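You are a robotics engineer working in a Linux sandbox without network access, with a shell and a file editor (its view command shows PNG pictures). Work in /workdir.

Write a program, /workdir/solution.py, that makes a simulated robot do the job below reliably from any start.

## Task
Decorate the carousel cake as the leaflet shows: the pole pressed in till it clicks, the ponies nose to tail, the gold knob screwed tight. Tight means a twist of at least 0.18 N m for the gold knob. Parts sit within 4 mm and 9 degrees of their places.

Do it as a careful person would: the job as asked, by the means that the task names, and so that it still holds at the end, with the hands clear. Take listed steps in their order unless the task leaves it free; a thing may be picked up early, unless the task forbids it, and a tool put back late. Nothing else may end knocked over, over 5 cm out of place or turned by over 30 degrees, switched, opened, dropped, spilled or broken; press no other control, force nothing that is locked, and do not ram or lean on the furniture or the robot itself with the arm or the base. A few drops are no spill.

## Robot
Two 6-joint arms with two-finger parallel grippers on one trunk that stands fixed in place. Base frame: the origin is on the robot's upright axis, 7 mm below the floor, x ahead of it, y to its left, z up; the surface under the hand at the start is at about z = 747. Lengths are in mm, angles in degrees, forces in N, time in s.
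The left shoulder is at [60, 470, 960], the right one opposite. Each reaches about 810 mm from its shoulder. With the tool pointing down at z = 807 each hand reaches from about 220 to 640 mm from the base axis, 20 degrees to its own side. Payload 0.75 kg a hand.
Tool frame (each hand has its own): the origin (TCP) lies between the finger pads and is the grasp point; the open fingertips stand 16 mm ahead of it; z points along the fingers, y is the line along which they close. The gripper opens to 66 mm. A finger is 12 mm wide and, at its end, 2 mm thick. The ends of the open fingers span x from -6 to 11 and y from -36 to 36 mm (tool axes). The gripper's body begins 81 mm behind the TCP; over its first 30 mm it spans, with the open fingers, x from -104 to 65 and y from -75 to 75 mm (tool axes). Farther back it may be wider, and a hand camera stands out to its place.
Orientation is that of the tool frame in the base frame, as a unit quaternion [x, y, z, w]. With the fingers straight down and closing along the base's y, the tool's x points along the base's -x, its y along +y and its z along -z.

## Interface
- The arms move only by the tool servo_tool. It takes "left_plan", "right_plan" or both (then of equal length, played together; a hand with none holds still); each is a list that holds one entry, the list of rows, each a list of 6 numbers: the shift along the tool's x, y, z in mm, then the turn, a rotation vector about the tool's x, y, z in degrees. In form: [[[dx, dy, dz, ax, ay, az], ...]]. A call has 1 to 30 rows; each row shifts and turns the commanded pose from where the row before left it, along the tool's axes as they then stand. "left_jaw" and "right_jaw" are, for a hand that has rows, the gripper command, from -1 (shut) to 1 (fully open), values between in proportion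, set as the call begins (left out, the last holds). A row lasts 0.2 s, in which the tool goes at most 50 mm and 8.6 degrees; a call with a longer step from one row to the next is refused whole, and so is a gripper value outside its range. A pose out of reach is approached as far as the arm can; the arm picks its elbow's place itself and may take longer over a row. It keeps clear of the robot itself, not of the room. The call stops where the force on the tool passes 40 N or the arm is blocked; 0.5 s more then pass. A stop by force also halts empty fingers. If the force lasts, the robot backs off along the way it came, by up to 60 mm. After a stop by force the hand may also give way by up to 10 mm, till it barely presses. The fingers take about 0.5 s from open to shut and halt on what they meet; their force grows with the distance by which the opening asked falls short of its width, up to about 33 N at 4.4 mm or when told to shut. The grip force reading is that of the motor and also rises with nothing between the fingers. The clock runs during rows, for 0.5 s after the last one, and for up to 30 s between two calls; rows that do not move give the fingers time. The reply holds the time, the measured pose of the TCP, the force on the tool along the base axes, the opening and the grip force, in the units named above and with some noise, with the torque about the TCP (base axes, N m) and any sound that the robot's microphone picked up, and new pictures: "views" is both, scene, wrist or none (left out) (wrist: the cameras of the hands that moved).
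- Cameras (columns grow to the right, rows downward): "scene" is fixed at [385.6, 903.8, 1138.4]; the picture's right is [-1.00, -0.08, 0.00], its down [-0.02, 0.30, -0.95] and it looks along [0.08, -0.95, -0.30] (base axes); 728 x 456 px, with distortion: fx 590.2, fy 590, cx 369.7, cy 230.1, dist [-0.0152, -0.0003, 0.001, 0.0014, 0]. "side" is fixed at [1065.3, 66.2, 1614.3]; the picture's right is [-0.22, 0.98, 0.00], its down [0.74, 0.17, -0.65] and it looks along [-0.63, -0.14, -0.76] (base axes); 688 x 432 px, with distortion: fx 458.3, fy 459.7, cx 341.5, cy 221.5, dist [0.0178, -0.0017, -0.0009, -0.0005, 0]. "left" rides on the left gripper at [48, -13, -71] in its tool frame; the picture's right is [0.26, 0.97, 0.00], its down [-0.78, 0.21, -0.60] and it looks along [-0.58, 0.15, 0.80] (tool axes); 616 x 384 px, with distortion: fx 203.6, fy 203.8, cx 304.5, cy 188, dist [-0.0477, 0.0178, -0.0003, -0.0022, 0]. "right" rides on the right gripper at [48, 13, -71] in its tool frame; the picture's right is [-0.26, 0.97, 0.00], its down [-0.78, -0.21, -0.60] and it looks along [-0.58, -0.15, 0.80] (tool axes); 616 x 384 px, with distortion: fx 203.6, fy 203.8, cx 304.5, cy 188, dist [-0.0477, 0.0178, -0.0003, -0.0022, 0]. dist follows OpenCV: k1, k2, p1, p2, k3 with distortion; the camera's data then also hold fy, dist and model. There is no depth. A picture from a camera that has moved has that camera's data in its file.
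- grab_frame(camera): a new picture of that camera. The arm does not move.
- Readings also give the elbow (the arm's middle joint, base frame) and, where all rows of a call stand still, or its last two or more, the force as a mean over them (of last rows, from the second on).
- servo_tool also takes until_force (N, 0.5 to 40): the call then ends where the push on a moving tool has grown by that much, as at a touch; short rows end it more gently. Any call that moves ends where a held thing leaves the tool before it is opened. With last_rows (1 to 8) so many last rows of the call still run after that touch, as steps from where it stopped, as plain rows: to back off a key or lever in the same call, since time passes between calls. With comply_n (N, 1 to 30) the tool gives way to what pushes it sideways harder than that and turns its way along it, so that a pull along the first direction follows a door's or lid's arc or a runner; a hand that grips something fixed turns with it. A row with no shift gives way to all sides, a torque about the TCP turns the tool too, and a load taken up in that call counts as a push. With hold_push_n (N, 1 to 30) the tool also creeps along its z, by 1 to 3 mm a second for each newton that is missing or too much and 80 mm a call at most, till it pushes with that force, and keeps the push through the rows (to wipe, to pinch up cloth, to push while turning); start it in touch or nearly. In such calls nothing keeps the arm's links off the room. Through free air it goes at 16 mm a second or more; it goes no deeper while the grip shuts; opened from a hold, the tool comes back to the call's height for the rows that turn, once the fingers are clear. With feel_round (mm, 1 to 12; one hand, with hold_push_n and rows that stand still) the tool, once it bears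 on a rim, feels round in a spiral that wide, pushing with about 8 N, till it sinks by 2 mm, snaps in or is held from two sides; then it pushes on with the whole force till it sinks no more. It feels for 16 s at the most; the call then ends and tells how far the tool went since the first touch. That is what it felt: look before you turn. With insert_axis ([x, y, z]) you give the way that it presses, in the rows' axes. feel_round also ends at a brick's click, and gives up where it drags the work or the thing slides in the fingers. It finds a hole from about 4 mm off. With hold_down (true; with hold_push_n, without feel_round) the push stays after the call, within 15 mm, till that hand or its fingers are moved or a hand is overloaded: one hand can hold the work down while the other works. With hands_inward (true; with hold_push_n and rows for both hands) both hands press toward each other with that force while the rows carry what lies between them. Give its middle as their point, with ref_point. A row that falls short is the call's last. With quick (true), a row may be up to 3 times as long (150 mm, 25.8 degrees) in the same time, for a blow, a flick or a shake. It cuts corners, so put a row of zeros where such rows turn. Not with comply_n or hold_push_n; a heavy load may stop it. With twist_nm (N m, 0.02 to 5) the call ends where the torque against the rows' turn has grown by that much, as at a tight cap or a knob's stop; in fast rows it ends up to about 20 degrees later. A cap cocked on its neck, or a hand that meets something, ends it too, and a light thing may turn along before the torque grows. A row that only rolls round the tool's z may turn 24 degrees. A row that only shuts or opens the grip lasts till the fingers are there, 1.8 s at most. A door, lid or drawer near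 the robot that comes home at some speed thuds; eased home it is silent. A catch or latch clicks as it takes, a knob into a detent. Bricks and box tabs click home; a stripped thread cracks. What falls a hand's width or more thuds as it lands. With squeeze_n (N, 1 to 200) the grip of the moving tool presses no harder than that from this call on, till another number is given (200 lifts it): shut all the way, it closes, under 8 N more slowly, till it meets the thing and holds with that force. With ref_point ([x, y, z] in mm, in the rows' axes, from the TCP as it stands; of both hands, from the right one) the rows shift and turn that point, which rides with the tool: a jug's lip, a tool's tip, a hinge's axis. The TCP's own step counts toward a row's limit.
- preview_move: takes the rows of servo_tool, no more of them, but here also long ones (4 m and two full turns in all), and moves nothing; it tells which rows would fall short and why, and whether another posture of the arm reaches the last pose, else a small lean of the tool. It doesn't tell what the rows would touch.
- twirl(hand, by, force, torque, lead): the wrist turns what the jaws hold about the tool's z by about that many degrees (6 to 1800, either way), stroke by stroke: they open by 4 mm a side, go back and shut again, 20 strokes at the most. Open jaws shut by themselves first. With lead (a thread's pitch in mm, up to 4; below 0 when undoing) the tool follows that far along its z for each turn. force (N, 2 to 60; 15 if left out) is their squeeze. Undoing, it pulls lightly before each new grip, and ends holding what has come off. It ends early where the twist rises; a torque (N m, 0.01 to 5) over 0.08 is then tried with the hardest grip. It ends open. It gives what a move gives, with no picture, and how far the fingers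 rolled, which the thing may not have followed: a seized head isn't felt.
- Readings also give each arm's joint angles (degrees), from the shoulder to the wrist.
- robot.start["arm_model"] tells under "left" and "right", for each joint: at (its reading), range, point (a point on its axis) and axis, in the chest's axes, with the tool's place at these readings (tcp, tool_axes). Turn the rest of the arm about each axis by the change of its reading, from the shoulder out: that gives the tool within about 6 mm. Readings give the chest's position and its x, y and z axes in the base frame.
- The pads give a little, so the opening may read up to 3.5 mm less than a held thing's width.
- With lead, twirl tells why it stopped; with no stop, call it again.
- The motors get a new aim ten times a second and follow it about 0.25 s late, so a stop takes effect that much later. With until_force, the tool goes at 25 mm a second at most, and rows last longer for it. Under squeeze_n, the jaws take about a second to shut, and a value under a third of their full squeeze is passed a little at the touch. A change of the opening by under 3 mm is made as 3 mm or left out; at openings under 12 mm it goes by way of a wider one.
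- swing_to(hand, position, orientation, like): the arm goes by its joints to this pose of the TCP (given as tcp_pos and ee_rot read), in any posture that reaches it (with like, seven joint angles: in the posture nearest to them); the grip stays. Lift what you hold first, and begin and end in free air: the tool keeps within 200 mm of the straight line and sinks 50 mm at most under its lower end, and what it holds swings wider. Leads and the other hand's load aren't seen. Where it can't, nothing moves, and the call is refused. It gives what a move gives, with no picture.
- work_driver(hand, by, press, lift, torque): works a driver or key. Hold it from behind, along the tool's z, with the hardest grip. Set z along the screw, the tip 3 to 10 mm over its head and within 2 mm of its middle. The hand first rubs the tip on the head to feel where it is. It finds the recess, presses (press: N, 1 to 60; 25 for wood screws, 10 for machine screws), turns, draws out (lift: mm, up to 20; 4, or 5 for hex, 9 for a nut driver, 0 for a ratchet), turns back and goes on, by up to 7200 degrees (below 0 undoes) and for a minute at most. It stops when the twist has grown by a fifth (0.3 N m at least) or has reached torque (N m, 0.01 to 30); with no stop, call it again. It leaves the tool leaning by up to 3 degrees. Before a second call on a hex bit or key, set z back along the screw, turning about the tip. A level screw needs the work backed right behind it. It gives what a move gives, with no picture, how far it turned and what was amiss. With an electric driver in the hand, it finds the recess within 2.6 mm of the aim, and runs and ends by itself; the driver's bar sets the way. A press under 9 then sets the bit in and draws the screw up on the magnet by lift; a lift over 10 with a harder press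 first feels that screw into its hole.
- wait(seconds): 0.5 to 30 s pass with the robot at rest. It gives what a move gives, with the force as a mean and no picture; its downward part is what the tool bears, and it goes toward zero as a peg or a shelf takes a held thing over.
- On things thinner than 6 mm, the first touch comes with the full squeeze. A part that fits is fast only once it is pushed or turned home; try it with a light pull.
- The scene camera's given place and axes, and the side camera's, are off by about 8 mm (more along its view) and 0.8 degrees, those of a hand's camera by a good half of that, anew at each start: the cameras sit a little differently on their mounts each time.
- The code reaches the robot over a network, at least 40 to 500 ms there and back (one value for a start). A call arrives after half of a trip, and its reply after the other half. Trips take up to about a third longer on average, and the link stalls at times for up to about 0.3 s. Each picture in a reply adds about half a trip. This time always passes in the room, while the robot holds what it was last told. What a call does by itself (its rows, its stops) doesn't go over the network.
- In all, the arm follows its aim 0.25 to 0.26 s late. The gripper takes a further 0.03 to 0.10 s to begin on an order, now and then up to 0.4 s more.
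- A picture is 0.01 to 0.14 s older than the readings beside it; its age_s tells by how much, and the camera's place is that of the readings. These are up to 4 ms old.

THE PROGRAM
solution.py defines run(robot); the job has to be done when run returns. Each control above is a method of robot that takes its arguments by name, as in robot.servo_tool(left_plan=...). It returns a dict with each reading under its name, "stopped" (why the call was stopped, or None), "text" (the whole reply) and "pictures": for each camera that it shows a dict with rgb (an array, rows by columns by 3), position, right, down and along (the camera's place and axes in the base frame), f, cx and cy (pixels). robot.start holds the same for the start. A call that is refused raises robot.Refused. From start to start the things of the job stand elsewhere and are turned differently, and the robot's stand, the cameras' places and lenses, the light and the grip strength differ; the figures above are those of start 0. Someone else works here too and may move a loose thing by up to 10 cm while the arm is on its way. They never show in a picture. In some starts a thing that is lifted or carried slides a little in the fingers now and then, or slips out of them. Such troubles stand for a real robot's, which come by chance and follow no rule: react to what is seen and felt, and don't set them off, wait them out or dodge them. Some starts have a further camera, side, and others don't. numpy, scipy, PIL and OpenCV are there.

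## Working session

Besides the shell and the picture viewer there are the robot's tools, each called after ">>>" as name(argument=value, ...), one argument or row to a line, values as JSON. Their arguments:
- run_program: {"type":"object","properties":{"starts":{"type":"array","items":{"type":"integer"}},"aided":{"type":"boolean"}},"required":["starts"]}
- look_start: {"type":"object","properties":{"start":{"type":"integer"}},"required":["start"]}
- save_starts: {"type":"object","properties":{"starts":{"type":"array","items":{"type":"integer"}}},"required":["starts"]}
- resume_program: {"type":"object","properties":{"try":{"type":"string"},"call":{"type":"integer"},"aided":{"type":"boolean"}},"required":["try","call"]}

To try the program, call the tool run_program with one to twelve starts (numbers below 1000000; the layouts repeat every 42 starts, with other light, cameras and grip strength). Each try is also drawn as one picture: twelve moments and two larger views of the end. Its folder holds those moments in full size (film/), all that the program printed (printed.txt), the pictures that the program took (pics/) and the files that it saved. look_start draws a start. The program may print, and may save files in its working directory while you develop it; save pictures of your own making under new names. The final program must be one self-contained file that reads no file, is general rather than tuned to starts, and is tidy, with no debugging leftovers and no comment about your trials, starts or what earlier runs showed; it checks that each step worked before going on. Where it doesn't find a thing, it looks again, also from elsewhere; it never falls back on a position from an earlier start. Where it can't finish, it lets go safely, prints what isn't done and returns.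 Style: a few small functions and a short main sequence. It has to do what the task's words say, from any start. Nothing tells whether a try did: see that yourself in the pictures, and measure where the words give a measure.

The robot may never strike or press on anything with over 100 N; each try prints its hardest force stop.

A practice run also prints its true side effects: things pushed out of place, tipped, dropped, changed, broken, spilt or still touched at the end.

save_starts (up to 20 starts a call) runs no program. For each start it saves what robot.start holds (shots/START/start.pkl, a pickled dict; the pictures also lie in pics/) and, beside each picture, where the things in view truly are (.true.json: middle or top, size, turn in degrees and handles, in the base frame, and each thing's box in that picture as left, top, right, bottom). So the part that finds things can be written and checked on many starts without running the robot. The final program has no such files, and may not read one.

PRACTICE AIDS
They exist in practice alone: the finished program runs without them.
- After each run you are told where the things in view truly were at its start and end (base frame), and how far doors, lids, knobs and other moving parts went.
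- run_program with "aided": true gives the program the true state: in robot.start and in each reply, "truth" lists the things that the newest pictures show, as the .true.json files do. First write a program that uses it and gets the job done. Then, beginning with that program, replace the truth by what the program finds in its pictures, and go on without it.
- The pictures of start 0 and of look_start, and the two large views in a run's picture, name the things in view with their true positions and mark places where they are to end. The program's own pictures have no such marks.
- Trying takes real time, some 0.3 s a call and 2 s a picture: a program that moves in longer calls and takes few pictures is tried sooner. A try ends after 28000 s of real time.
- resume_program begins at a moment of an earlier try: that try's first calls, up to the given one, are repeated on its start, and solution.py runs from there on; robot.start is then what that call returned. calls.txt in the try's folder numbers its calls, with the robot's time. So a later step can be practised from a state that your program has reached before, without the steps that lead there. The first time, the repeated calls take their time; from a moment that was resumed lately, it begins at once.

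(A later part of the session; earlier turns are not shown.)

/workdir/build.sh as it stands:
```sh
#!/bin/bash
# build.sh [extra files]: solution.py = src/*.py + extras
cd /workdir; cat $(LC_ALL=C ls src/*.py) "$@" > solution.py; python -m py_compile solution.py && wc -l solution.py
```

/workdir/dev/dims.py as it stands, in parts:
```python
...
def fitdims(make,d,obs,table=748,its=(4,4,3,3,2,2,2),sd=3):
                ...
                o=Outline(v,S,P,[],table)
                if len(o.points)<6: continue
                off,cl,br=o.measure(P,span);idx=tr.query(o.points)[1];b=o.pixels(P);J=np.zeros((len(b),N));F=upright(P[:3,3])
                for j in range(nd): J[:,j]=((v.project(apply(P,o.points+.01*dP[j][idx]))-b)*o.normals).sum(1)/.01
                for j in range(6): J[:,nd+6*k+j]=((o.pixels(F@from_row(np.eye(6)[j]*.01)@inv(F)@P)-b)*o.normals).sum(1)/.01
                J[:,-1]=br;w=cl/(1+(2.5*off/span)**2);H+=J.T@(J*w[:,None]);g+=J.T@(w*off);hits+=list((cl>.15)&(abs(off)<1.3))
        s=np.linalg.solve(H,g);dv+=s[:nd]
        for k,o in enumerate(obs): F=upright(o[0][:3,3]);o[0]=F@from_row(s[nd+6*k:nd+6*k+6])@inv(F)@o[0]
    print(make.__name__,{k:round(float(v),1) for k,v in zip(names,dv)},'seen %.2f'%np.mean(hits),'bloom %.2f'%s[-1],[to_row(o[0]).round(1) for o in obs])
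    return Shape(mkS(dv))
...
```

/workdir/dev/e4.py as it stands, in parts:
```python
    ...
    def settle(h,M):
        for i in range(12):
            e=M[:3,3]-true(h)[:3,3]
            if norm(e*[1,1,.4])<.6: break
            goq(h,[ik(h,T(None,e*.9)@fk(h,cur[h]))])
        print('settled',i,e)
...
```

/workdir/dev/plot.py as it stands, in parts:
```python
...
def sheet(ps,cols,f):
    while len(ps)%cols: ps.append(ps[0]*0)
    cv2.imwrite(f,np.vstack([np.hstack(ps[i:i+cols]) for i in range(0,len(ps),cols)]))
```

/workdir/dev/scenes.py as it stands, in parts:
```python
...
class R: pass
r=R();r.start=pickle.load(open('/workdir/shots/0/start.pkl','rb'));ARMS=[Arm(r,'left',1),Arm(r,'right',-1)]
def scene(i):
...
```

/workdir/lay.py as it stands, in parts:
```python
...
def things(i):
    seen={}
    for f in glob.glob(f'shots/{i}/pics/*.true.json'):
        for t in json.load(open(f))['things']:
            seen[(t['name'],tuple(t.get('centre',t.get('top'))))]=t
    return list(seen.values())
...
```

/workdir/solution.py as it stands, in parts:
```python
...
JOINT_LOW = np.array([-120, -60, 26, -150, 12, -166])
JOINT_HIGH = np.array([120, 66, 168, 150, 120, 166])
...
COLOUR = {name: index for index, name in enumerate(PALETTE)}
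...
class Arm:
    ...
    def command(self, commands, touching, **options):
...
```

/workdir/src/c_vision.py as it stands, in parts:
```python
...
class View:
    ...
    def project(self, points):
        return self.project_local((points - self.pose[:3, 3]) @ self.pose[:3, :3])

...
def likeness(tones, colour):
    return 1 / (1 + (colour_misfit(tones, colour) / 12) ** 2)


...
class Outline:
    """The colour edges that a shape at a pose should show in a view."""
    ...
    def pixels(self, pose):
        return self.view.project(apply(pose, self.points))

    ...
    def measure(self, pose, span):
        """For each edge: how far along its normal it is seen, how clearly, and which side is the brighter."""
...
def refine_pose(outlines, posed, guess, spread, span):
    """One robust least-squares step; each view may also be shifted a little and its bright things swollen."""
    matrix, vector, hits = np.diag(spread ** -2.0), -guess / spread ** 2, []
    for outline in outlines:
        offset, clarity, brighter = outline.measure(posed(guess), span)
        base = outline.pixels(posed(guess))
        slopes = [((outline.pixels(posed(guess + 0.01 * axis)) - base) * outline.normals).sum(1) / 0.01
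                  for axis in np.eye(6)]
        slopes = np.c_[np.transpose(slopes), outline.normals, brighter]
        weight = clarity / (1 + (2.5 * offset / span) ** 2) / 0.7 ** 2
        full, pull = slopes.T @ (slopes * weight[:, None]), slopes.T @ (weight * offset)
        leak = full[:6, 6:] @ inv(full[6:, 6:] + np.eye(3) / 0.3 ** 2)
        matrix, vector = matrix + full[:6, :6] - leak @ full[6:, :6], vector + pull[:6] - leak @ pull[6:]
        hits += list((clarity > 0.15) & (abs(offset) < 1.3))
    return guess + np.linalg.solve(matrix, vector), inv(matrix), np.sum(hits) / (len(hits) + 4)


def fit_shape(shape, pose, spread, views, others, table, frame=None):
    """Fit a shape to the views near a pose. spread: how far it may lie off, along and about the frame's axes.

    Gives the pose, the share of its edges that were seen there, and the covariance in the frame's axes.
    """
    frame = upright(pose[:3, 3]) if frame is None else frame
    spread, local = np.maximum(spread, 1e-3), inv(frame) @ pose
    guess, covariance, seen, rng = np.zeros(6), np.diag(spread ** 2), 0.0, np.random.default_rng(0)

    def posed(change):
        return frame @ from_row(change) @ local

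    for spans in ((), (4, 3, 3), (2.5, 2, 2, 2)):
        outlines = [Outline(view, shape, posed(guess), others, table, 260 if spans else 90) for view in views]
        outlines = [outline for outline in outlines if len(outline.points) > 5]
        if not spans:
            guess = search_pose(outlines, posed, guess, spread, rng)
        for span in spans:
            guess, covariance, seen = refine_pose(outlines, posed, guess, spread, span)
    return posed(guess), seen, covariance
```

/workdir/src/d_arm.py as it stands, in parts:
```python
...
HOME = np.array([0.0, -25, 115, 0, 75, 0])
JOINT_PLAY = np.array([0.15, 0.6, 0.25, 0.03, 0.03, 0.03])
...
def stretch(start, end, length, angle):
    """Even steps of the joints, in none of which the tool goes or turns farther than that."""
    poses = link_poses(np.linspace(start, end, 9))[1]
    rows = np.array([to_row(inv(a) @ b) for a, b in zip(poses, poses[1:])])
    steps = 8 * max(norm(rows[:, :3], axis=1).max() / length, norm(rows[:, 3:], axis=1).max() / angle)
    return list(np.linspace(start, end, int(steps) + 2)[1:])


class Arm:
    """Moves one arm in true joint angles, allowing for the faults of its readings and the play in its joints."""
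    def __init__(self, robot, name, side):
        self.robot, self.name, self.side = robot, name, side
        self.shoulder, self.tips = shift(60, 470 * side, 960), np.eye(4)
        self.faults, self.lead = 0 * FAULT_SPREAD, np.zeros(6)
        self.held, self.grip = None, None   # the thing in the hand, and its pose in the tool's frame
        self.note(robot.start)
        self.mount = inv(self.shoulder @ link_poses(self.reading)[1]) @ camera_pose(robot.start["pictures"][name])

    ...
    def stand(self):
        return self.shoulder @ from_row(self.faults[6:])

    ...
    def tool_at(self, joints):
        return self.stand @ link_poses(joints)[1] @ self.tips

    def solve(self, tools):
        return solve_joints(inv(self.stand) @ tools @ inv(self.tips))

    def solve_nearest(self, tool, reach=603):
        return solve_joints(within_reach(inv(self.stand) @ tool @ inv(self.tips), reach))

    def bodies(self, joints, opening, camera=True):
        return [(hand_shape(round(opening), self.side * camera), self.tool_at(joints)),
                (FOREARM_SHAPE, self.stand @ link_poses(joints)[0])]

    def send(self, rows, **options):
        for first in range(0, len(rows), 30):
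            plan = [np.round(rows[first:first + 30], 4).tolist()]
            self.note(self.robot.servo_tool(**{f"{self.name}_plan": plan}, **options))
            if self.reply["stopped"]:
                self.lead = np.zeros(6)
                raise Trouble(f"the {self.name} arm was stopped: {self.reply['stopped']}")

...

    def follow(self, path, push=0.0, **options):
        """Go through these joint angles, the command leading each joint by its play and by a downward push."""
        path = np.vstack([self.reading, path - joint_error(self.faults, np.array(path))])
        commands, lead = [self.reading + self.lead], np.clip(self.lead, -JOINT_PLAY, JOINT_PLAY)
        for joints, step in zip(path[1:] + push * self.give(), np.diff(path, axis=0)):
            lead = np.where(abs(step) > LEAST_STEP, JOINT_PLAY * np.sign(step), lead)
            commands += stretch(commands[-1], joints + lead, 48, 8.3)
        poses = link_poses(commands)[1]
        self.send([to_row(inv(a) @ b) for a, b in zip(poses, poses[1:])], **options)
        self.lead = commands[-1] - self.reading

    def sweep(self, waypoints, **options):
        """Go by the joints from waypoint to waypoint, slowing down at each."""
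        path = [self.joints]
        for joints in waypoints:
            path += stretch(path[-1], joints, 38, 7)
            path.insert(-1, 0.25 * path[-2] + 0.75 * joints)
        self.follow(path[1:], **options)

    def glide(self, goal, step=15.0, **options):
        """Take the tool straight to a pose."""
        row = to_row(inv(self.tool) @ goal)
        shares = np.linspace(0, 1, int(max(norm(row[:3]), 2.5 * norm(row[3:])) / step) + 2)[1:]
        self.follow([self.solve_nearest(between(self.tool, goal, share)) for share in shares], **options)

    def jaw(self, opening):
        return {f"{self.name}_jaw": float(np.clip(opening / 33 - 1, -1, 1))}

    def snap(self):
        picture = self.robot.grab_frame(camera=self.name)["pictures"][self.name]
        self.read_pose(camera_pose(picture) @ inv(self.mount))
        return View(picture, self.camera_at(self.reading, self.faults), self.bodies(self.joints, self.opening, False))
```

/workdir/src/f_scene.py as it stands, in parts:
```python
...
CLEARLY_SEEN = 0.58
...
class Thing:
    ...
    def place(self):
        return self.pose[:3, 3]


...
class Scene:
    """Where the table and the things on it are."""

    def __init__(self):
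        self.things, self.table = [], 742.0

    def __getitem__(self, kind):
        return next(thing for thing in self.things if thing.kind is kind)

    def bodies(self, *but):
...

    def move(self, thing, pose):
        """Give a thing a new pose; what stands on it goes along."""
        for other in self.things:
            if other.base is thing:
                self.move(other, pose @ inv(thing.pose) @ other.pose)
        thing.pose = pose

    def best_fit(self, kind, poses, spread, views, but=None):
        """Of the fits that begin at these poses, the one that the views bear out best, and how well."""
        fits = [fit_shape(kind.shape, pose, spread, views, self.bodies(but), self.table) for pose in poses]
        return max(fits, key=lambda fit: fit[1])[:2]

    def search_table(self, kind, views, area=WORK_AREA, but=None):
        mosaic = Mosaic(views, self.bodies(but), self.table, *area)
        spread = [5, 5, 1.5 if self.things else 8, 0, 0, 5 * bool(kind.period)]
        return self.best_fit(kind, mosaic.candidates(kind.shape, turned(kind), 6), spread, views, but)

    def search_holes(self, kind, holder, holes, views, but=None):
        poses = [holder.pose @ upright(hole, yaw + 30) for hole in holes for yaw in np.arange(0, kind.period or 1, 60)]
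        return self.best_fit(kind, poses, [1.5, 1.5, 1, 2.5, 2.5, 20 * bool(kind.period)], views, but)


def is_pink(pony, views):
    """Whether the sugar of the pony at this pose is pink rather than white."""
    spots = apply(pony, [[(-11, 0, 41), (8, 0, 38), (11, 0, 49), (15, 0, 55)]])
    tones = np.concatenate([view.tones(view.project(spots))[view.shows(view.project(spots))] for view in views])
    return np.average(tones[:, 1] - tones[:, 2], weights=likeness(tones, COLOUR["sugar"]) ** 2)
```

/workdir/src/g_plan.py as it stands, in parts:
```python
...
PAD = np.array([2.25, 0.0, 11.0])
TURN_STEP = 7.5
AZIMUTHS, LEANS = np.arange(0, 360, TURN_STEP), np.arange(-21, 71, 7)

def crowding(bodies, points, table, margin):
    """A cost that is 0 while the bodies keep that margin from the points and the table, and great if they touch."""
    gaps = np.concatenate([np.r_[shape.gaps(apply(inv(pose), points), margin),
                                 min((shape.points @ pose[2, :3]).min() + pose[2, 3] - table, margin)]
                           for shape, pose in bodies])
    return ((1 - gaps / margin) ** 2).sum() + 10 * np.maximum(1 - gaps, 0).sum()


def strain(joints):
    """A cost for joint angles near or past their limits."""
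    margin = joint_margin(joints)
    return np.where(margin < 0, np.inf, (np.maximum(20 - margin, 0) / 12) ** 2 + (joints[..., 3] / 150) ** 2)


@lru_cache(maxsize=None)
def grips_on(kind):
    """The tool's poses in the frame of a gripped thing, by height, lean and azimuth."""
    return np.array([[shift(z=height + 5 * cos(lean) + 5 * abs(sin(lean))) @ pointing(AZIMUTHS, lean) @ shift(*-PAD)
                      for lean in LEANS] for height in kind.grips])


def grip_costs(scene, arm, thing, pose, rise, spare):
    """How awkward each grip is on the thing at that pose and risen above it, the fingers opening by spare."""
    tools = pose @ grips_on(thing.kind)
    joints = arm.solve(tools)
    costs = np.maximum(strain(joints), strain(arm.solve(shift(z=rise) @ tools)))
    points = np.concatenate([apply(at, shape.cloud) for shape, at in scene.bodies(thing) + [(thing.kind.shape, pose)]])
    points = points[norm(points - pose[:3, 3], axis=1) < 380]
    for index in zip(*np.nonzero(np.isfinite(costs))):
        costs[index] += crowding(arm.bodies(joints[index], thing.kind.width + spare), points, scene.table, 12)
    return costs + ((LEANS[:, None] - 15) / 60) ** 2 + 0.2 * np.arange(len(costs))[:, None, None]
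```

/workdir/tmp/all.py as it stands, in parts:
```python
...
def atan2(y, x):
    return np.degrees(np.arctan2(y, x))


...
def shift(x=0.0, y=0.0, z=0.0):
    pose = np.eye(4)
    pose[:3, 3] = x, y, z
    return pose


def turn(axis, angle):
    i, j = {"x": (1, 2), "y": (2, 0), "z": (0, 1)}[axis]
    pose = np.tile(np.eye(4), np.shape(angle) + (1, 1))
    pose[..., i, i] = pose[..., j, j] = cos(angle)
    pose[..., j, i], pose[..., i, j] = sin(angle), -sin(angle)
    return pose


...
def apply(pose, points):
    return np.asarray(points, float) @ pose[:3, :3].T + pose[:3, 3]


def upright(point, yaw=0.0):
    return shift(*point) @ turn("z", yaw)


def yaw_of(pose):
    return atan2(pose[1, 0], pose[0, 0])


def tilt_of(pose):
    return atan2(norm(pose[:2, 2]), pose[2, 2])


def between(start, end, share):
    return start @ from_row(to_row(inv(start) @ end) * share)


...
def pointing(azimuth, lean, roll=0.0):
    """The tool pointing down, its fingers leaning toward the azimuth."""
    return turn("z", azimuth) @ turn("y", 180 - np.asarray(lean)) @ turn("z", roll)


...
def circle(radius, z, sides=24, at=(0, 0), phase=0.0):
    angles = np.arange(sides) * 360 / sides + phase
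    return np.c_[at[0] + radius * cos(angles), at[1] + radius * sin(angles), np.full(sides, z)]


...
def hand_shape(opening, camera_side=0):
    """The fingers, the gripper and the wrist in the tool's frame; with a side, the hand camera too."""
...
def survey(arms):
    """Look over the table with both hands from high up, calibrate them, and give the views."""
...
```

```bash
cd /workdir && python - <<'E'
p='src/d_arm.py';s=open(p).read()
s=s.replace('''    def follow(self, path, push=0.0, **options):
        """Go through these joint angles, the command leading each joint by its play and by a downward push."""''','''    def follow(self, path, push=0.0, **options):
        """Go through these joint angles, the command leading each joint by its play and by a downward push.

        Without a push, a lag beyond the play is taken for sag and stays in the command.
        """''')
s=s.replace('''        self.lead = commands[-1] - self.reading
''','''        self.lead = commands[-1] - self.reading
        if not push:
            self.lead = np.clip(self.lead, -JOINT_PLAY, JOINT_PLAY)
''')
s=s.replace('''    def jaw(self''','''    def settle(self, goal, tolerance, point=(0, 0, 0)):
        """Correct the tool's pose in free air till that point of it is where the goal would have it."""
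        for _ in range(7):
            if norm((apply(goal, point) - apply(self.tool, point)) * [1, 1, 0.6]) < tolerance:
                break
            self.glide(between(self.tool, goal, 0.8))

    def jaw(self''')
open(p,'w').write(s)
p='src/f_scene.py';s=open(p).read()
s=s.replace('''    def __init__(self):
        self.things, self.table = [], 742.0
''','''    def __init__(self, arms):
        self.arms, self.things, self.table = arms, [], 742.0
''').replace('"""Where the table and the things on it are."""','"""Where the arms, the table and the things on it are."""')
s=s.replace('''    def move(self''','''    def other(self, arm):
        return self.arms[arm is self.arms[0]]

    def cloud(self, *but):
        return np.concatenate([apply(pose, shape.cloud) for shape, pose in self.bodies(*but)])

    def look(self, arm):
        view, other = arm.snap(), self.other(arm)
        view.blockers += other.bodies(other.joints, other.opening)
        if arm.held:
            self.move(arm.held, arm.tool @ arm.grip)
        return view

    def locate(self, thing, views, spread, frame=None):
        """Correct a thing's pose from the views. False if they do not show it there."""
        pose, seen = fit_shape(thing.kind.shape, thing.pose, spread, views, self.bodies(thing), self.table, frame)
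        if seen > CLEARLY_SEEN:
            self.move(thing, pose)
        return seen > CLEARLY_SEEN

    def move(self''')
s=s.replace("key=lambda fit: fit[1])[:2]","key=lambda fit: fit[1])")
s=s.replace('weights=likeness(tones, COLOUR["sugar"]) ** 2)','weights=likeness(tones, COLOUR["sugar"]) ** 2) > 0.12')
open(p,'w').write(s)
p='src/c_vision.py';s=open(p).read()
s=s.replace("np.linalg.solve(matrix, vector), inv(matrix), np.sum","np.linalg.solve(matrix, vector), np.sum")
s=s.replace("Gives the pose, the share of its edges that were seen there, and the covariance in the frame's axes.","Gives the pose and the share of its edges that were seen there.")
s=s.replace("guess, covariance, seen, rng = np.zeros(6), np.diag(spread ** 2), 0.0,","guess, seen, rng = np.zeros(6), 0.0,").replace("guess, covariance, seen = refine","guess, seen = refine").replace("return posed(guess), seen, covariance","return posed(guess), seen")
open(p,'w').write(s)
p='src/g_plan.py';s=open(p).read()
a=s.index("def grip_costs")
s=s[:a]+'''@lru_cache(maxsize=None)
def own_costs(kind, side):
    """How awkward each grip is on a thing by itself."""
    grips, hand = grips_on(kind), hand_shape(kind.width + SPARE, side)
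    costs = [crowding([(hand, grip)], kind.shape.cloud, -np.inf, 12) for grip in grips.reshape(-1, 4, 4)]
    rank = np.arange(len(grips))[:, None, None]
    return np.reshape(costs, grips.shape[:3]) - min(costs) + ((LEANS[:, None] - 15) / 60) ** 2 + 0.2 * rank


def place_costs(scene, arm, thing, pose, rise):
    """How awkward each grip is for the arm, with the thing at that pose and risen above it."""
    tools, points = pose @ grips_on(thing.kind), scene.cloud(thing)
    joints, points = arm.solve(tools), points[norm(points - pose[:3, 3], axis=1) < 400]
    costs = np.maximum(strain(joints), strain(arm.solve(shift(z=rise) @ tools)))
    for index in zip(*np.nonzero(costs + own_costs(thing.kind, arm.side) < HOPELESS)):
        costs[index] += crowding(arm.bodies(joints[index], thing.kind.width + SPARE), points, scene.table, 12)
    return costs


def obstacles(scene, arm):
    other = scene.other(arm)
    return np.concatenate([scene.cloud(arm.held)] + [apply(pose, shape.cloud)
                                                     for shape, pose in other.bodies(other.joints, other.opening)])


def travel(scene, arm, goal, opening=None):
    """Go to these joint angles by the route that keeps the hand and its load best clear of everything."""
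    points, width = obstacles(scene, arm), opening or arm.opening

    def raised(joints, height):
        tool = arm.tool_at(joints)
        joints = arm.solve_nearest(shift(z=max(scene.table + height - tool[2, 3], 0)) @ tool, 600)
        return np.clip(joints, JOINT_LOW - 3, JOINT_HIGH + 3)

    def cost(route):
        total = 0
        for start, end in zip([arm.joints] + route, route):
            for joints in stretch(start, end, 20, 8):
                load = [(arm.held.kind.shape, arm.tool_at(joints) @ arm.grip)] if arm.held else []
                total += 0.02 + crowding(arm.bodies(joints, width) + load, points, scene.table, 30)
        return total

    routes = [[raised(arm.joints, height), *detour, raised(goal, height), goal]
              for height in (130, 190, 250, 310, 370, 430) for detour in ([], [raised(HOME, height)])]
    arm.sweep(min([[goal]] + routes, key=cost), **(arm.jaw(opening) if opening else {}))
'''
s=s.replace("TURN_STEP = 7.5\n","SPARE, HOPELESS, TURN_STEP = 10, 25, 7.5\n")
open(p,'w').write(s)
E
cat > dev/hook.py <<'E'


import pickle,time,os,sys
np.set_printoptions(precision=2,suppress=True,linewidth=200)
LOG=open('log.txt','w',buffering=1);T0=time.time();CALLS=[0];PANELS=[]
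KINDS={k.name:k for k in list(globals().values()) if isinstance(k,Kind)}
def log(*a): print('[%d]'%CALLS[0],*a,file=LOG)
class Proxy:
    def __init__(s,robot): s.r=robot;s.start=robot.start
    def __getattr__(s,name):
        def call(**kw):
            r=getattr(s.r,name)(**kw);CALLS[0]+=1
            extra={k:v for k,v in r.items() if k not in s.start and 'mean force' not in k and 'allow a turn' not in k}
            if extra or r['stopped']: log('REPLY',name,extra,r['stopped'])
            return r
        return call
def save_state(scene,**more):
    T=scene.things;ix=lambda t:None if t is None else T.index(t)
    pickle.dump(dict(calls=CALLS[0],table=scene.table,things=[(t.kind.name,t.pose,ix(t.base)) for t in T],more=more,extra={k:v for k,v in vars(scene).items() if k not in('arms','things','table','views')},arms=[(a.faults,a.tips,a.lead,a.mount,ix(a.held),a.grip) for a in scene.arms]),open(f'state_{CALLS[0]}.pkl','wb'));log('STATE saved','%.0fs'%(time.time()-T0))
def load_state(robot,f):
    D=pickle.load(open(f,'rb'));st=dict(robot.r.wait(seconds=.5));st['pictures']=pickle.load(open('/workdir/shots/0/start.pkl','rb'))['pictures'];robot.start=st
    scene=Scene([Arm(robot,'left',1),Arm(robot,'right',-1)]);scene.table=D['table'];CALLS[0]=D['calls']+1;vars(scene).update(D['extra'])
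    T=scene.things=[Thing(KINDS[n],p) for n,p,_ in D['things']]
    for t,(_,_,b) in zip(T,D['things']): t.base=None if b is None else T[b]
    for a,x in zip(scene.arms,D['arms']): a.faults,a.tips,a.lead,a.mount,h,a.grip=x;a.held=None if h is None else T[h]
    return scene
def overlay(view,body,others,table,label,size=300):
    s,p=body;o=Outline(view,s,p,others,table);px=view.project(apply(p,s.points));px=np.clip(px,0,view.rgb.shape[1::-1])
    c=(px.min(0)+px.max(0))/2;half=np.ptp(px,axis=0).max()/2+14;k=size/2/half
    im=cv2.warpAffine(view.rgb[...,::-1],np.array([[-k,0,size/2+k*c[0]],[0,-k,size/2+k*c[1]]]),(size,size),flags=cv2.INTER_CUBIC)
    if len(o.points):
        off,cl,_=o.measure(p,2)
        for a,ok in zip(o.pixels(p),(cl>.15)&(abs(off)<1.3)): cv2.circle(im,tuple(((size/2-k*(a-c))*4).round().astype(int)),3,(0,255,0) if ok else (255,0,255),-1,cv2.LINE_AA,2)
    cv2.putText(im,label,(3,14),0,.45,(0,0,0),3);cv2.putText(im,label,(3,14),0,.45,(0,255,255));return im
def _locate(self,thing,views,spread,frame=None):
    before=thing.pose;others=self.bodies(thing);snap=[(t.kind.name,t.pose) for t in self.things];ok=_L(self,thing,views,spread,frame);pose,seen=LAST[0]
    log('  locate',thing.kind.name,len(views),'seen %.2f'%seen,'' if ok else 'FAILED','d',(pose-before)[:3,3],'dtilt %.1f'%tilt_of(inv(before)@pose),'at',pose[:3,3],'tilt %.1f yaw %.1f'%(tilt_of(pose),yaw_of(pose)))
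    os.makedirs('fit',exist_ok=True);n=f'fit/{CALLS[0]:04d}_{len(os.listdir("fit")):04d}'
    for k,v in enumerate(views): cv2.imwrite(f'{n}_{k}.jpg',overlay(v,(thing.kind.shape,pose),others,self.table,'%d %s %.2f'%(CALLS[0],thing.kind.name,seen)))
    pickle.dump((snap,self.things.index(thing),[getattr(v,'n',None) for v in views],spread,frame,self.table),open(n+'.pkl','wb'))
    return ok
_L=Scene.locate;Scene.locate=_locate;LAST=[0];_F=fit_shape
def fit_shape(*a): LAST[0]=_F(*a);return LAST[0]
_K=Scene.look
def _look(self,arm):
    v=_K(self,arm);v.n=CALLS[0];os.makedirs('view',exist_ok=True);o=self.other(arm)
    cv2.imwrite(f'view/{v.n:04d}.png',v.rgb[::-1,::-1,::-1]);pickle.dump((v.focus,v.centre,v.lens,v.pose,[p for _,p in v.blockers],arm.opening,o.opening,o.side),open(f'view/{v.n:04d}.pkl','wb'));return v
Scene.look=_look
E
cat > dev/e6.py <<'E'
def run(robot):
    robot=Proxy(robot);S=Scene([Arm(robot,'left',1),Arm(robot,'right',-1)]);V=survey(S.arms)
    for kind in [CAKE,LEAFLET,DECK,CANOPY,RACK,BLOCK,BARREL,KNOB]+[PINK_MERINGUE]*4+[YELLOW_MERINGUE]*4:
        P,seen=S.search_table(kind,V);S.things.append(Thing(kind,P));S.table=S[CAKE].place[2];log(kind.name,seen,P[:3,3])
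    for h in RACK_HOLES:
        P,seen=S.search_holes(PINK_PONY,S[RACK],[h],V);S.things.append(Thing(PINK_PONY if is_pink(P,V) else WHITE_PONY,P,S[RACK]))
    for k,h in((POLE,POLE_HOLES),(FLAG,FLAG_HOLES)):
        P,seen=S.search_holes(k,S[BLOCK],h,V);S.things.append(Thing(k,P,S[BLOCK]))
    save_state(S)
    cake=S[CAKE];L,R=S.arms;d=cake.place-R.stand[:3,3];az=atan2(d[1],d[0])
    G=lambda a,z=0:shift(*cake.place)@shift(z=88+z)@pointing(az+a,30)@shift(*-PAD)
    travel(S,L,L.solve(shift(*cake.place+[-60,150,170])@pointing(-70,35)));S.locate(cake,[S.look(L)],[2,2,.5,0,0,2])
    for lean in (0,15,45):
        travel(S,R,R.solve_nearest(shift(*cake.place)@shift(z=120)@pointing(az,lean),595));S.locate(cake,[S.look(R)],[2,2,.5,0,0,2])
    travel(S,R,R.solve(G(-40)@shift(z=-40)),34);S.locate(cake,[S.look(R),S.look(L)],[2,2,.5,0,0,2])
    R.settle(G(-40,12),1);R.settle(G(-40),.8);log((R.tool-G(-40))[:3,3]);S.locate(cake,[S.look(R),S.look(L)],[2,2,.5,0,0,2]);save_state(S)
    R.send([np.zeros(6)],**R.jaw(0));log('opening',R.opening);g=R.tool;c=cake.pose;grip=inv(g)@c
    for a in (10,20,40,60,80,60,30,0):
        a0=yaw_of(R.tool@inv(g));R.follow([R.solve_nearest(c@turn('z',b)@inv(grip)) for b in np.linspace(a0,a,6)[1:]],push=-.01)
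        log(a,yaw_of(R.tool@inv(g)),(R.tool@grip-c)[:3,3],R.reply['right_force'],R.reply['right_wrist_torque'],R.opening)
        cake.pose=upright(np.r_[(R.tool@grip)[:2,3],S.table],yaw_of(R.tool@grip));S.locate(cake,[S.look(L)],[3,3,.5,0,0,8])
    R.send([np.zeros(6)],**R.jaw(34));R.glide(shift(z=50)@R.tool);S.locate(cake,[S.look(R),S.look(L)],[3,3,.5,0,0,8])
E
./build.sh dev/hook.py dev/e6.py
cat > dev/show.py <<'E'
import sys,glob,cv2,numpy as np;sys.path.insert(0,'/workdir')
from dev.plot import sheet
run,what,a,b=sys.argv[1],sys.argv[2],int(sys.argv[3]),int(sys.argv[4]);run=glob.glob(f'/workdir/runs/{run}')[0]
F=[f for f in sorted(glob.glob(f'{run}/{what}/*.[jp][pn]g')) if a<=int(f.split('/')[-1][:4])<=b];P=[]
for f in F:
    im=cv2.imread(f)
    if what=='view': cv2.putText(im,f[-8:-4],(3,14),0,.5,(0,255,255))
    P.append(im)
print(len(P));sheet(P[:24 if what=='fit' else 9],min(len(P),6 if what=='fit' else 3),'/workdir/tmp/a.png')
E
```

```text
1014 solution.py
```

>>> run_program(
  starts=[7],
)

```text
start 7: the program ran to its end; ended at 144 s after 89 calls; force stops 0; side effects: none; picture: runs/012_start7/film.png
truly, at the start (base frame, mm): carousel ring cake middle [468.0, -72.0, 791.0], turned -91.0 degrees; carousel deck middle [496.0, 183.0, 754.0], turned -76.0 degrees; carousel barrel middle [412.0, -391.0, 782.0], turned -57.0 degrees; white sugar pony middle [543.0, -287.0, 791.0], turned -84.0 degrees; pink sugar pony middle [495.0, -371.0, 791.0], turned -84.0 degrees; white sugar pony middle [559.0, -443.0, 791.0], turned -84.0 degrees; pink sugar pony middle [551.0, -365.0, 791.0], turned -84.0 degrees; white sugar pony middle [503.0, -448.0, 791.0], turned -84.0 degrees; pink sugar pony middle [488.0, -293.0, 791.0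], turned -84.0 degrees; striped canopy middle [296.0, 185.0, 764.0], turned -86.0 degrees; blue flag middle [421.0, 304.0, 777.0], turned -93.0 degrees; pink meringue middle [347.0, -261.0, 760.0], turned -161.0 degrees; yellow meringue middle [276.0, -129.0, 760.0], turned -5.0 degrees; pink meringue middle [528.0, -550.0, 760.0], turned -118.0 degrees; yellow meringue middle [308.0, -430.0, 760.0], turned 88.0 degrees; pink meringue middle [463.0, -573.0, 760.0], turned 33.0 degrees
truly, at the end (base frame, mm): carousel ring cake middle [467.0, -72.0, 791.0], turned -92.0 degrees; carousel deck middle [496.0, 183.0, 754.0], turned -76.0 degrees; carousel barrel middle [412.0, -391.0, 782.0], turned -57.0 degrees; white sugar pony middle [543.0, -287.0, 791.0], turned -84.0 degrees; pink sugar pony middle [495.0, -371.0, 791.0], turned -84.0 degrees; white sugar pony middle [559.0, -443.0, 791.0], turned -84.0 degrees; pink sugar pony middle [551.0, -365.0, 791.0], turned -84.0 degrees; white sugar pony middle [503.0, -448.0, 791.0], turned -84.0 degrees; pink sugar pony middle [488.0, -293.0, 791.0], turned -84.0 degrees; striped canopy middle [296.0, 185.0, 764.0], turned -86.0 degrees; blue flag middle [421.0, 304.0, 777.0], turned -93.0 degrees; pink meringue middle [347.0, -261.0, 760.0], turned -161.0 degrees; yellow meringue middle [276.0, -129.0, 760.0], turned -5.0 degrees; pink meringue middle [528.0, -550.0, 760.0], turned -118.0 degrees; yellow meringue middle [308.0, -430.0, 760.0], turned 88.0 degrees; pink meringue middle [463.0, -573.0, 760.0], turned 33.0 degrees
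```

```bash
cd /workdir && cat runs/012_start7/log.txt; python dev/show.py 012* view 46 72
```

```text
[4] REPLY grab_frame {'taken': ''} None
[6] REPLY grab_frame {'taken': ''} None
[8] REPLY grab_frame {'taken': ''} None
[10] REPLY grab_frame {'taken': ''} None
[12] REPLY grab_frame {'taken': ''} None
[14] REPLY grab_frame {'taken': ''} None
[16] REPLY grab_frame {'taken': ''} None
[18] REPLY grab_frame {'taken': ''} None
[20] REPLY grab_frame {'taken': ''} None
[22] REPLY grab_frame {'taken': ''} None
[25] REPLY grab_frame {'taken': ''} None
[27] REPLY grab_frame {'taken': ''} None
[29] REPLY grab_frame {'taken': ''} None
[31] REPLY grab_frame {'taken': ''} None
[33] REPLY grab_frame {'taken': ''} None
[35] REPLY grab_frame {'taken': ''} None
[37] REPLY grab_frame {'taken': ''} None
[39] REPLY grab_frame {'taken': ''} None
[41] REPLY grab_frame {'taken': ''} None
[43] REPLY grab_frame {'taken': ''} None
[44] cake 0.6874308883155179 [466.14 -68.16 744.59]
[44] leaflet 0.8789808917197452 [667.17 -41.35 745.17]
[44] deck 0.938897981451173 [492.89 187.06 744.78]
[44] canopy 0.916 [292.07 187.83 745.25]
[44] rack 0.7384815055158988 [ 522.3  -361.22  744.21]
[44] block 0.9103840682788051 [387.87 322.08 744.84]
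[44] barrel 0.912 [ 410.93 -388.47  744.19]
[44] knob 0.9137931034482759 [390.22 402.18 744.26]
[44] pink meringue 0.9333333333333333 [ 388.87 -511.05  745.18]
[44] pink meringue 0.9328358208955224 [ 462.34 -569.64  745.  ]
[44] pink meringue 0.9147727272727273 [ 345.32 -257.93  745.71]
[44] pink meringue 0.9 [ 527.44 -546.62  745.07]
[44] yellow meringue 0.9657142857142857 [ 331.24 -334.56  745.92]
[44] yellow meringue 0.9536423841059603 [ 338.89 -573.62  745.58]
[44] yellow meringue 0.9455782312925171 [ 307.49 -428.08  745.86]
[44] yellow meringue 0.9340659340659341 [ 273.79 -125.72  746.32]
[44] STATE saved 89s
[46] REPLY grab_frame {'taken': ''} None
[46]   locate cake 1 seen 0.64  d [ 0.32  0.25 -0.45] dtilt 0.0 at [466.45 -67.91 744.14] tilt 0.0 yaw -0.2
[48] REPLY grab_frame {'taken': ''} None
[48]   locate cake 1 seen 0.33 FAILED d [ 2.05  0.95 -0.9 ] dtilt 0.0 at [468.5  -66.96 743.24] tilt 0.0 yaw -1.7
[50] REPLY grab_frame {'taken': ''} None
[50]   locate cake 1 seen 0.26 FAILED d [ 2.35 -0.32 -0.69] dtilt 0.0 at [468.8  -68.23 743.45] tilt 0.0 yaw -1.2
[52] REPLY grab_frame {'taken': ''} None
[52]   locate cake 1 seen 0.29 FAILED d [ 2.03 -0.59  0.7 ] dtilt 0.0 at [468.48 -68.5  744.84] tilt 0.0 yaw 0.4
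[54] REPLY grab_frame {'taken': ''} None
[55] REPLY grab_frame {'taken': ''} None
[55]   locate cake 2 seen 0.42 FAILED d [ 0.06  0.26 -0.44] dtilt 0.0 at [466.51 -67.65 743.7 ] tilt 0.0 yaw -0.2
[66] [ 0.97 -0.27  0.47]
[67] REPLY grab_frame {'taken': ''} None
[68] REPLY grab_frame {'taken': ''} None
[68]   locate cake 2 seen 0.51 FAILED d [0.26 0.66 0.45] dtilt 0.0 at [466.71 -67.25 744.58] tilt 0.0 yaw -0.1
[68] STATE saved 119s
[69] opening 23.1
[70] 10 9.59881703123347 [-0.74 -0.24 -0.07] [6.5, 10.5, 0.2] [-0.08, 0.0, -0.05] 18.5
[71] REPLY grab_frame {'taken': ''} None
[71]   locate cake 1 seen 0.11 FAILED d [ 1.67 -3.7  -0.2 ] dtilt 0.0 at [467.38 -71.84 744.38] tilt 0.0 yaw 5.4
[72] 20 19.428335237330906 [-0.64  0.33 -0.06] [7.6, 10.6, 0.3] [-0.1, 0.05, -0.55] 17.8
[73] REPLY grab_frame {'taken': ''} None
[73]   locate cake 1 seen 0.08 FAILED d [ 0.32  1.13 -0.08] dtilt 0.0 at [466.13 -66.45 744.51] tilt 0.0 yaw 10.5
[74] 40 39.28843695703897 [-0.38 -0.77  0.34] [8.0, 8.7, 0.9] [-0.02, 0.11, -0.25] 19.1
[75] REPLY grab_frame {'taken': ''} None
[75]   locate cake 1 seen 0.11 FAILED d [-3.05 -2.62 -0.05] dtilt 0.0 at [463.02 -71.3  744.54] tilt 0.0 yaw 41.0
[76] 60 60.40932437162791 [-0.95 -2.23  0.29] [-9.4, -7.4, 0.6] [0.05, -0.12, 0.01] 17.8
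[77] REPLY grab_frame {'taken': ''} None
[77]   locate cake 1 seen 0.12 FAILED d [-2.32  0.92  0.1 ] dtilt 0.0 at [463.18 -69.22 744.68] tilt 0.0 yaw 44.1
[78] 80 79.43402957674512 [-1.21 -1.83  0.14] [-10.4, -7.9, 0.4] [0.06, -0.11, -0.43] 19.1
[79] REPLY grab_frame {'taken': ''} None
[79]   locate cake 1 seen 0.10 FAILED d [ 1.25 -5.1   0.03] dtilt 0.0 at [466.49 -74.85 744.61] tilt 0.0 yaw 87.9
[80] 60 61.19368303581833 [-0.14 -0.39  0.24] [11.6, 7.4, -0.4] [0.04, 0.21, 0.52] 18.2
[81] REPLY grab_frame {'taken': ''} None
[81]   locate cake 1 seen 0.11 FAILED d [-2.1   0.57 -0.11] dtilt 0.0 at [464.21 -67.73 744.48] tilt 0.0 yaw 45.5
[82] 30 30.271201604767395 [-1.33 -0.74  0.66] [-5.3, -6.3, 0.0] [0.18, 0.05, 0.1] 18.8
[83] REPLY grab_frame {'taken': ''} None
[83]   locate cake 1 seen 0.11 FAILED d [-1.   -2.09  0.01] dtilt 0.0 at [464.12 -70.74 744.59] tilt 0.0 yaw 42.6
[84] 0 0.8592550030650138 [-2.66 -1.07  0.62] [-7.1, -10.6, -0.3] [0.15, 0.1, 0.39] 19.5
[85] REPLY grab_frame {'taken': ''} None
[85]   locate cake 1 seen 0.13 FAILED d [-0.28 -3.08  0.15] dtilt 0.0 at [463.52 -72.06 744.74] tilt 0.0 yaw -3.5
[88] REPLY grab_frame {'taken': ''} None
[89] REPLY grab_frame {'taken': ''} None
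[89]   locate cake 2 seen 0.37 FAILED d [ 2.69  1.47 -0.32] dtilt 0.0 at [466.48 -67.51 744.27] tilt 0.0 yaw -1.1
9
```

View /workdir/tmp/a.png

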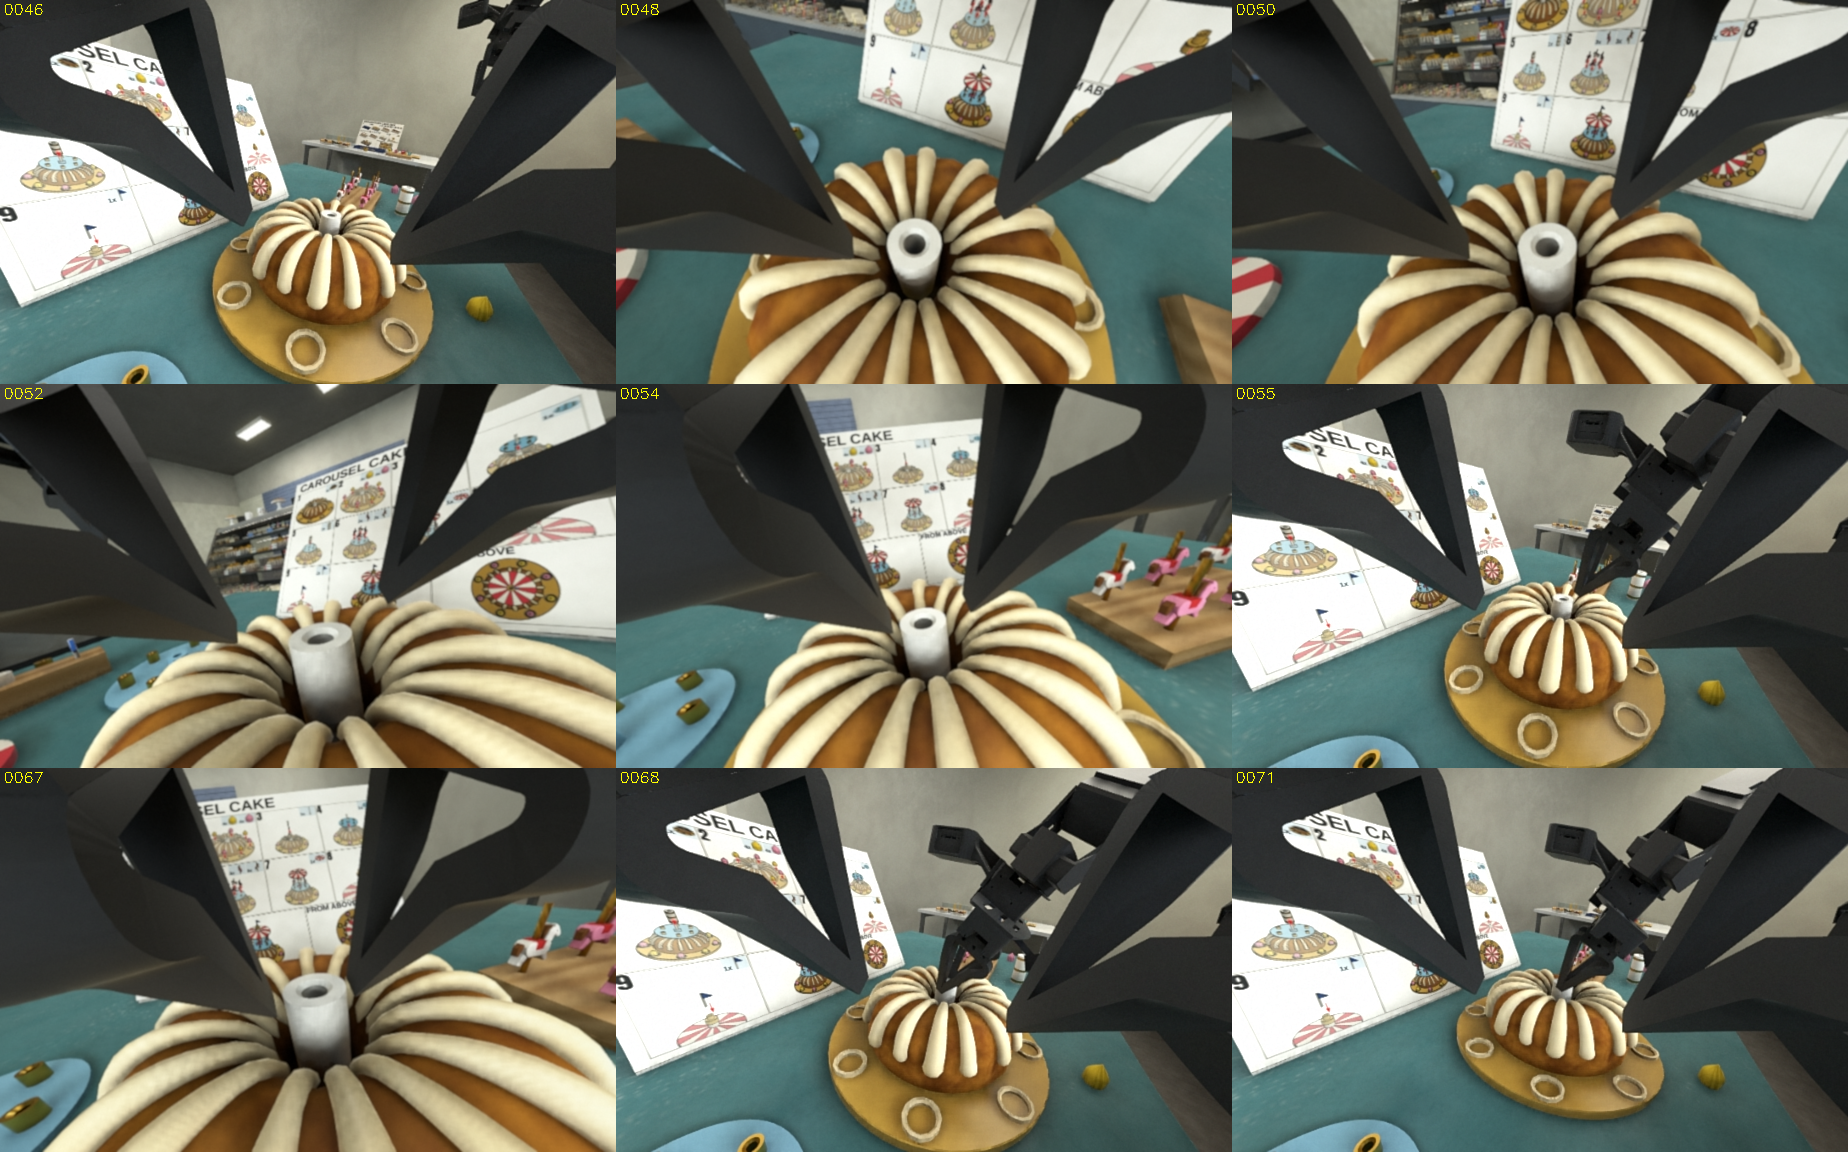

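```bash
cd /workdir && python dev/show.py 012* view 71 89
```

```text
10
```

View /workdir/tmp/a.png

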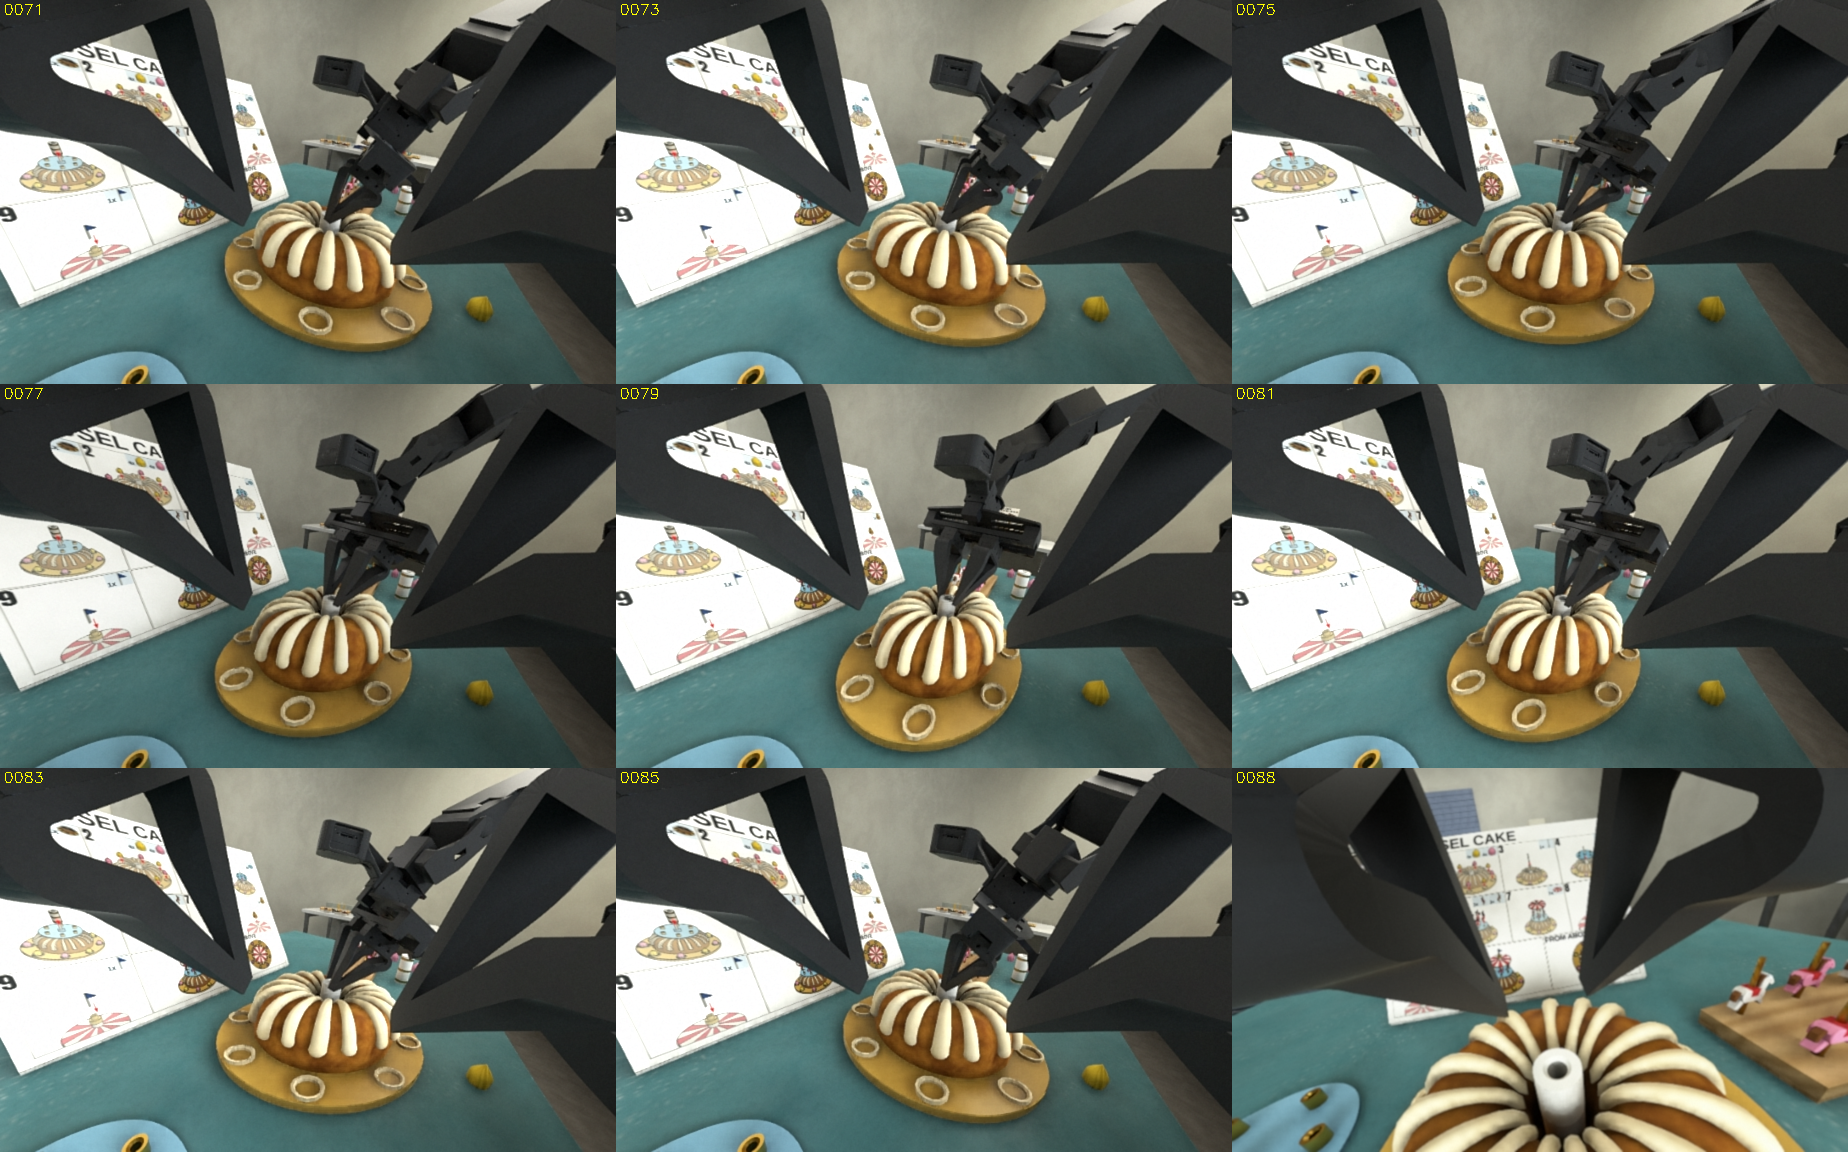

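```bash
cd /workdir && python - <<'E'
import cv2,numpy as np,glob
a=[cv2.imread(f'runs/012_start7/view/00{k}.png')[170:384,190:460] for k in (46,89)]
b=[cv2.imread(f) for k in (46,48,52,89) for f in sorted(glob.glob(f'runs/012_start7/fit/00{k}*.jpg'))]
cv2.imwrite('tmp/a.png',np.vstack([cv2.resize(np.hstack(a),(1500,594),interpolation=cv2.INTER_CUBIC),np.hstack(b)]))
E
```

```text
(no output)
```

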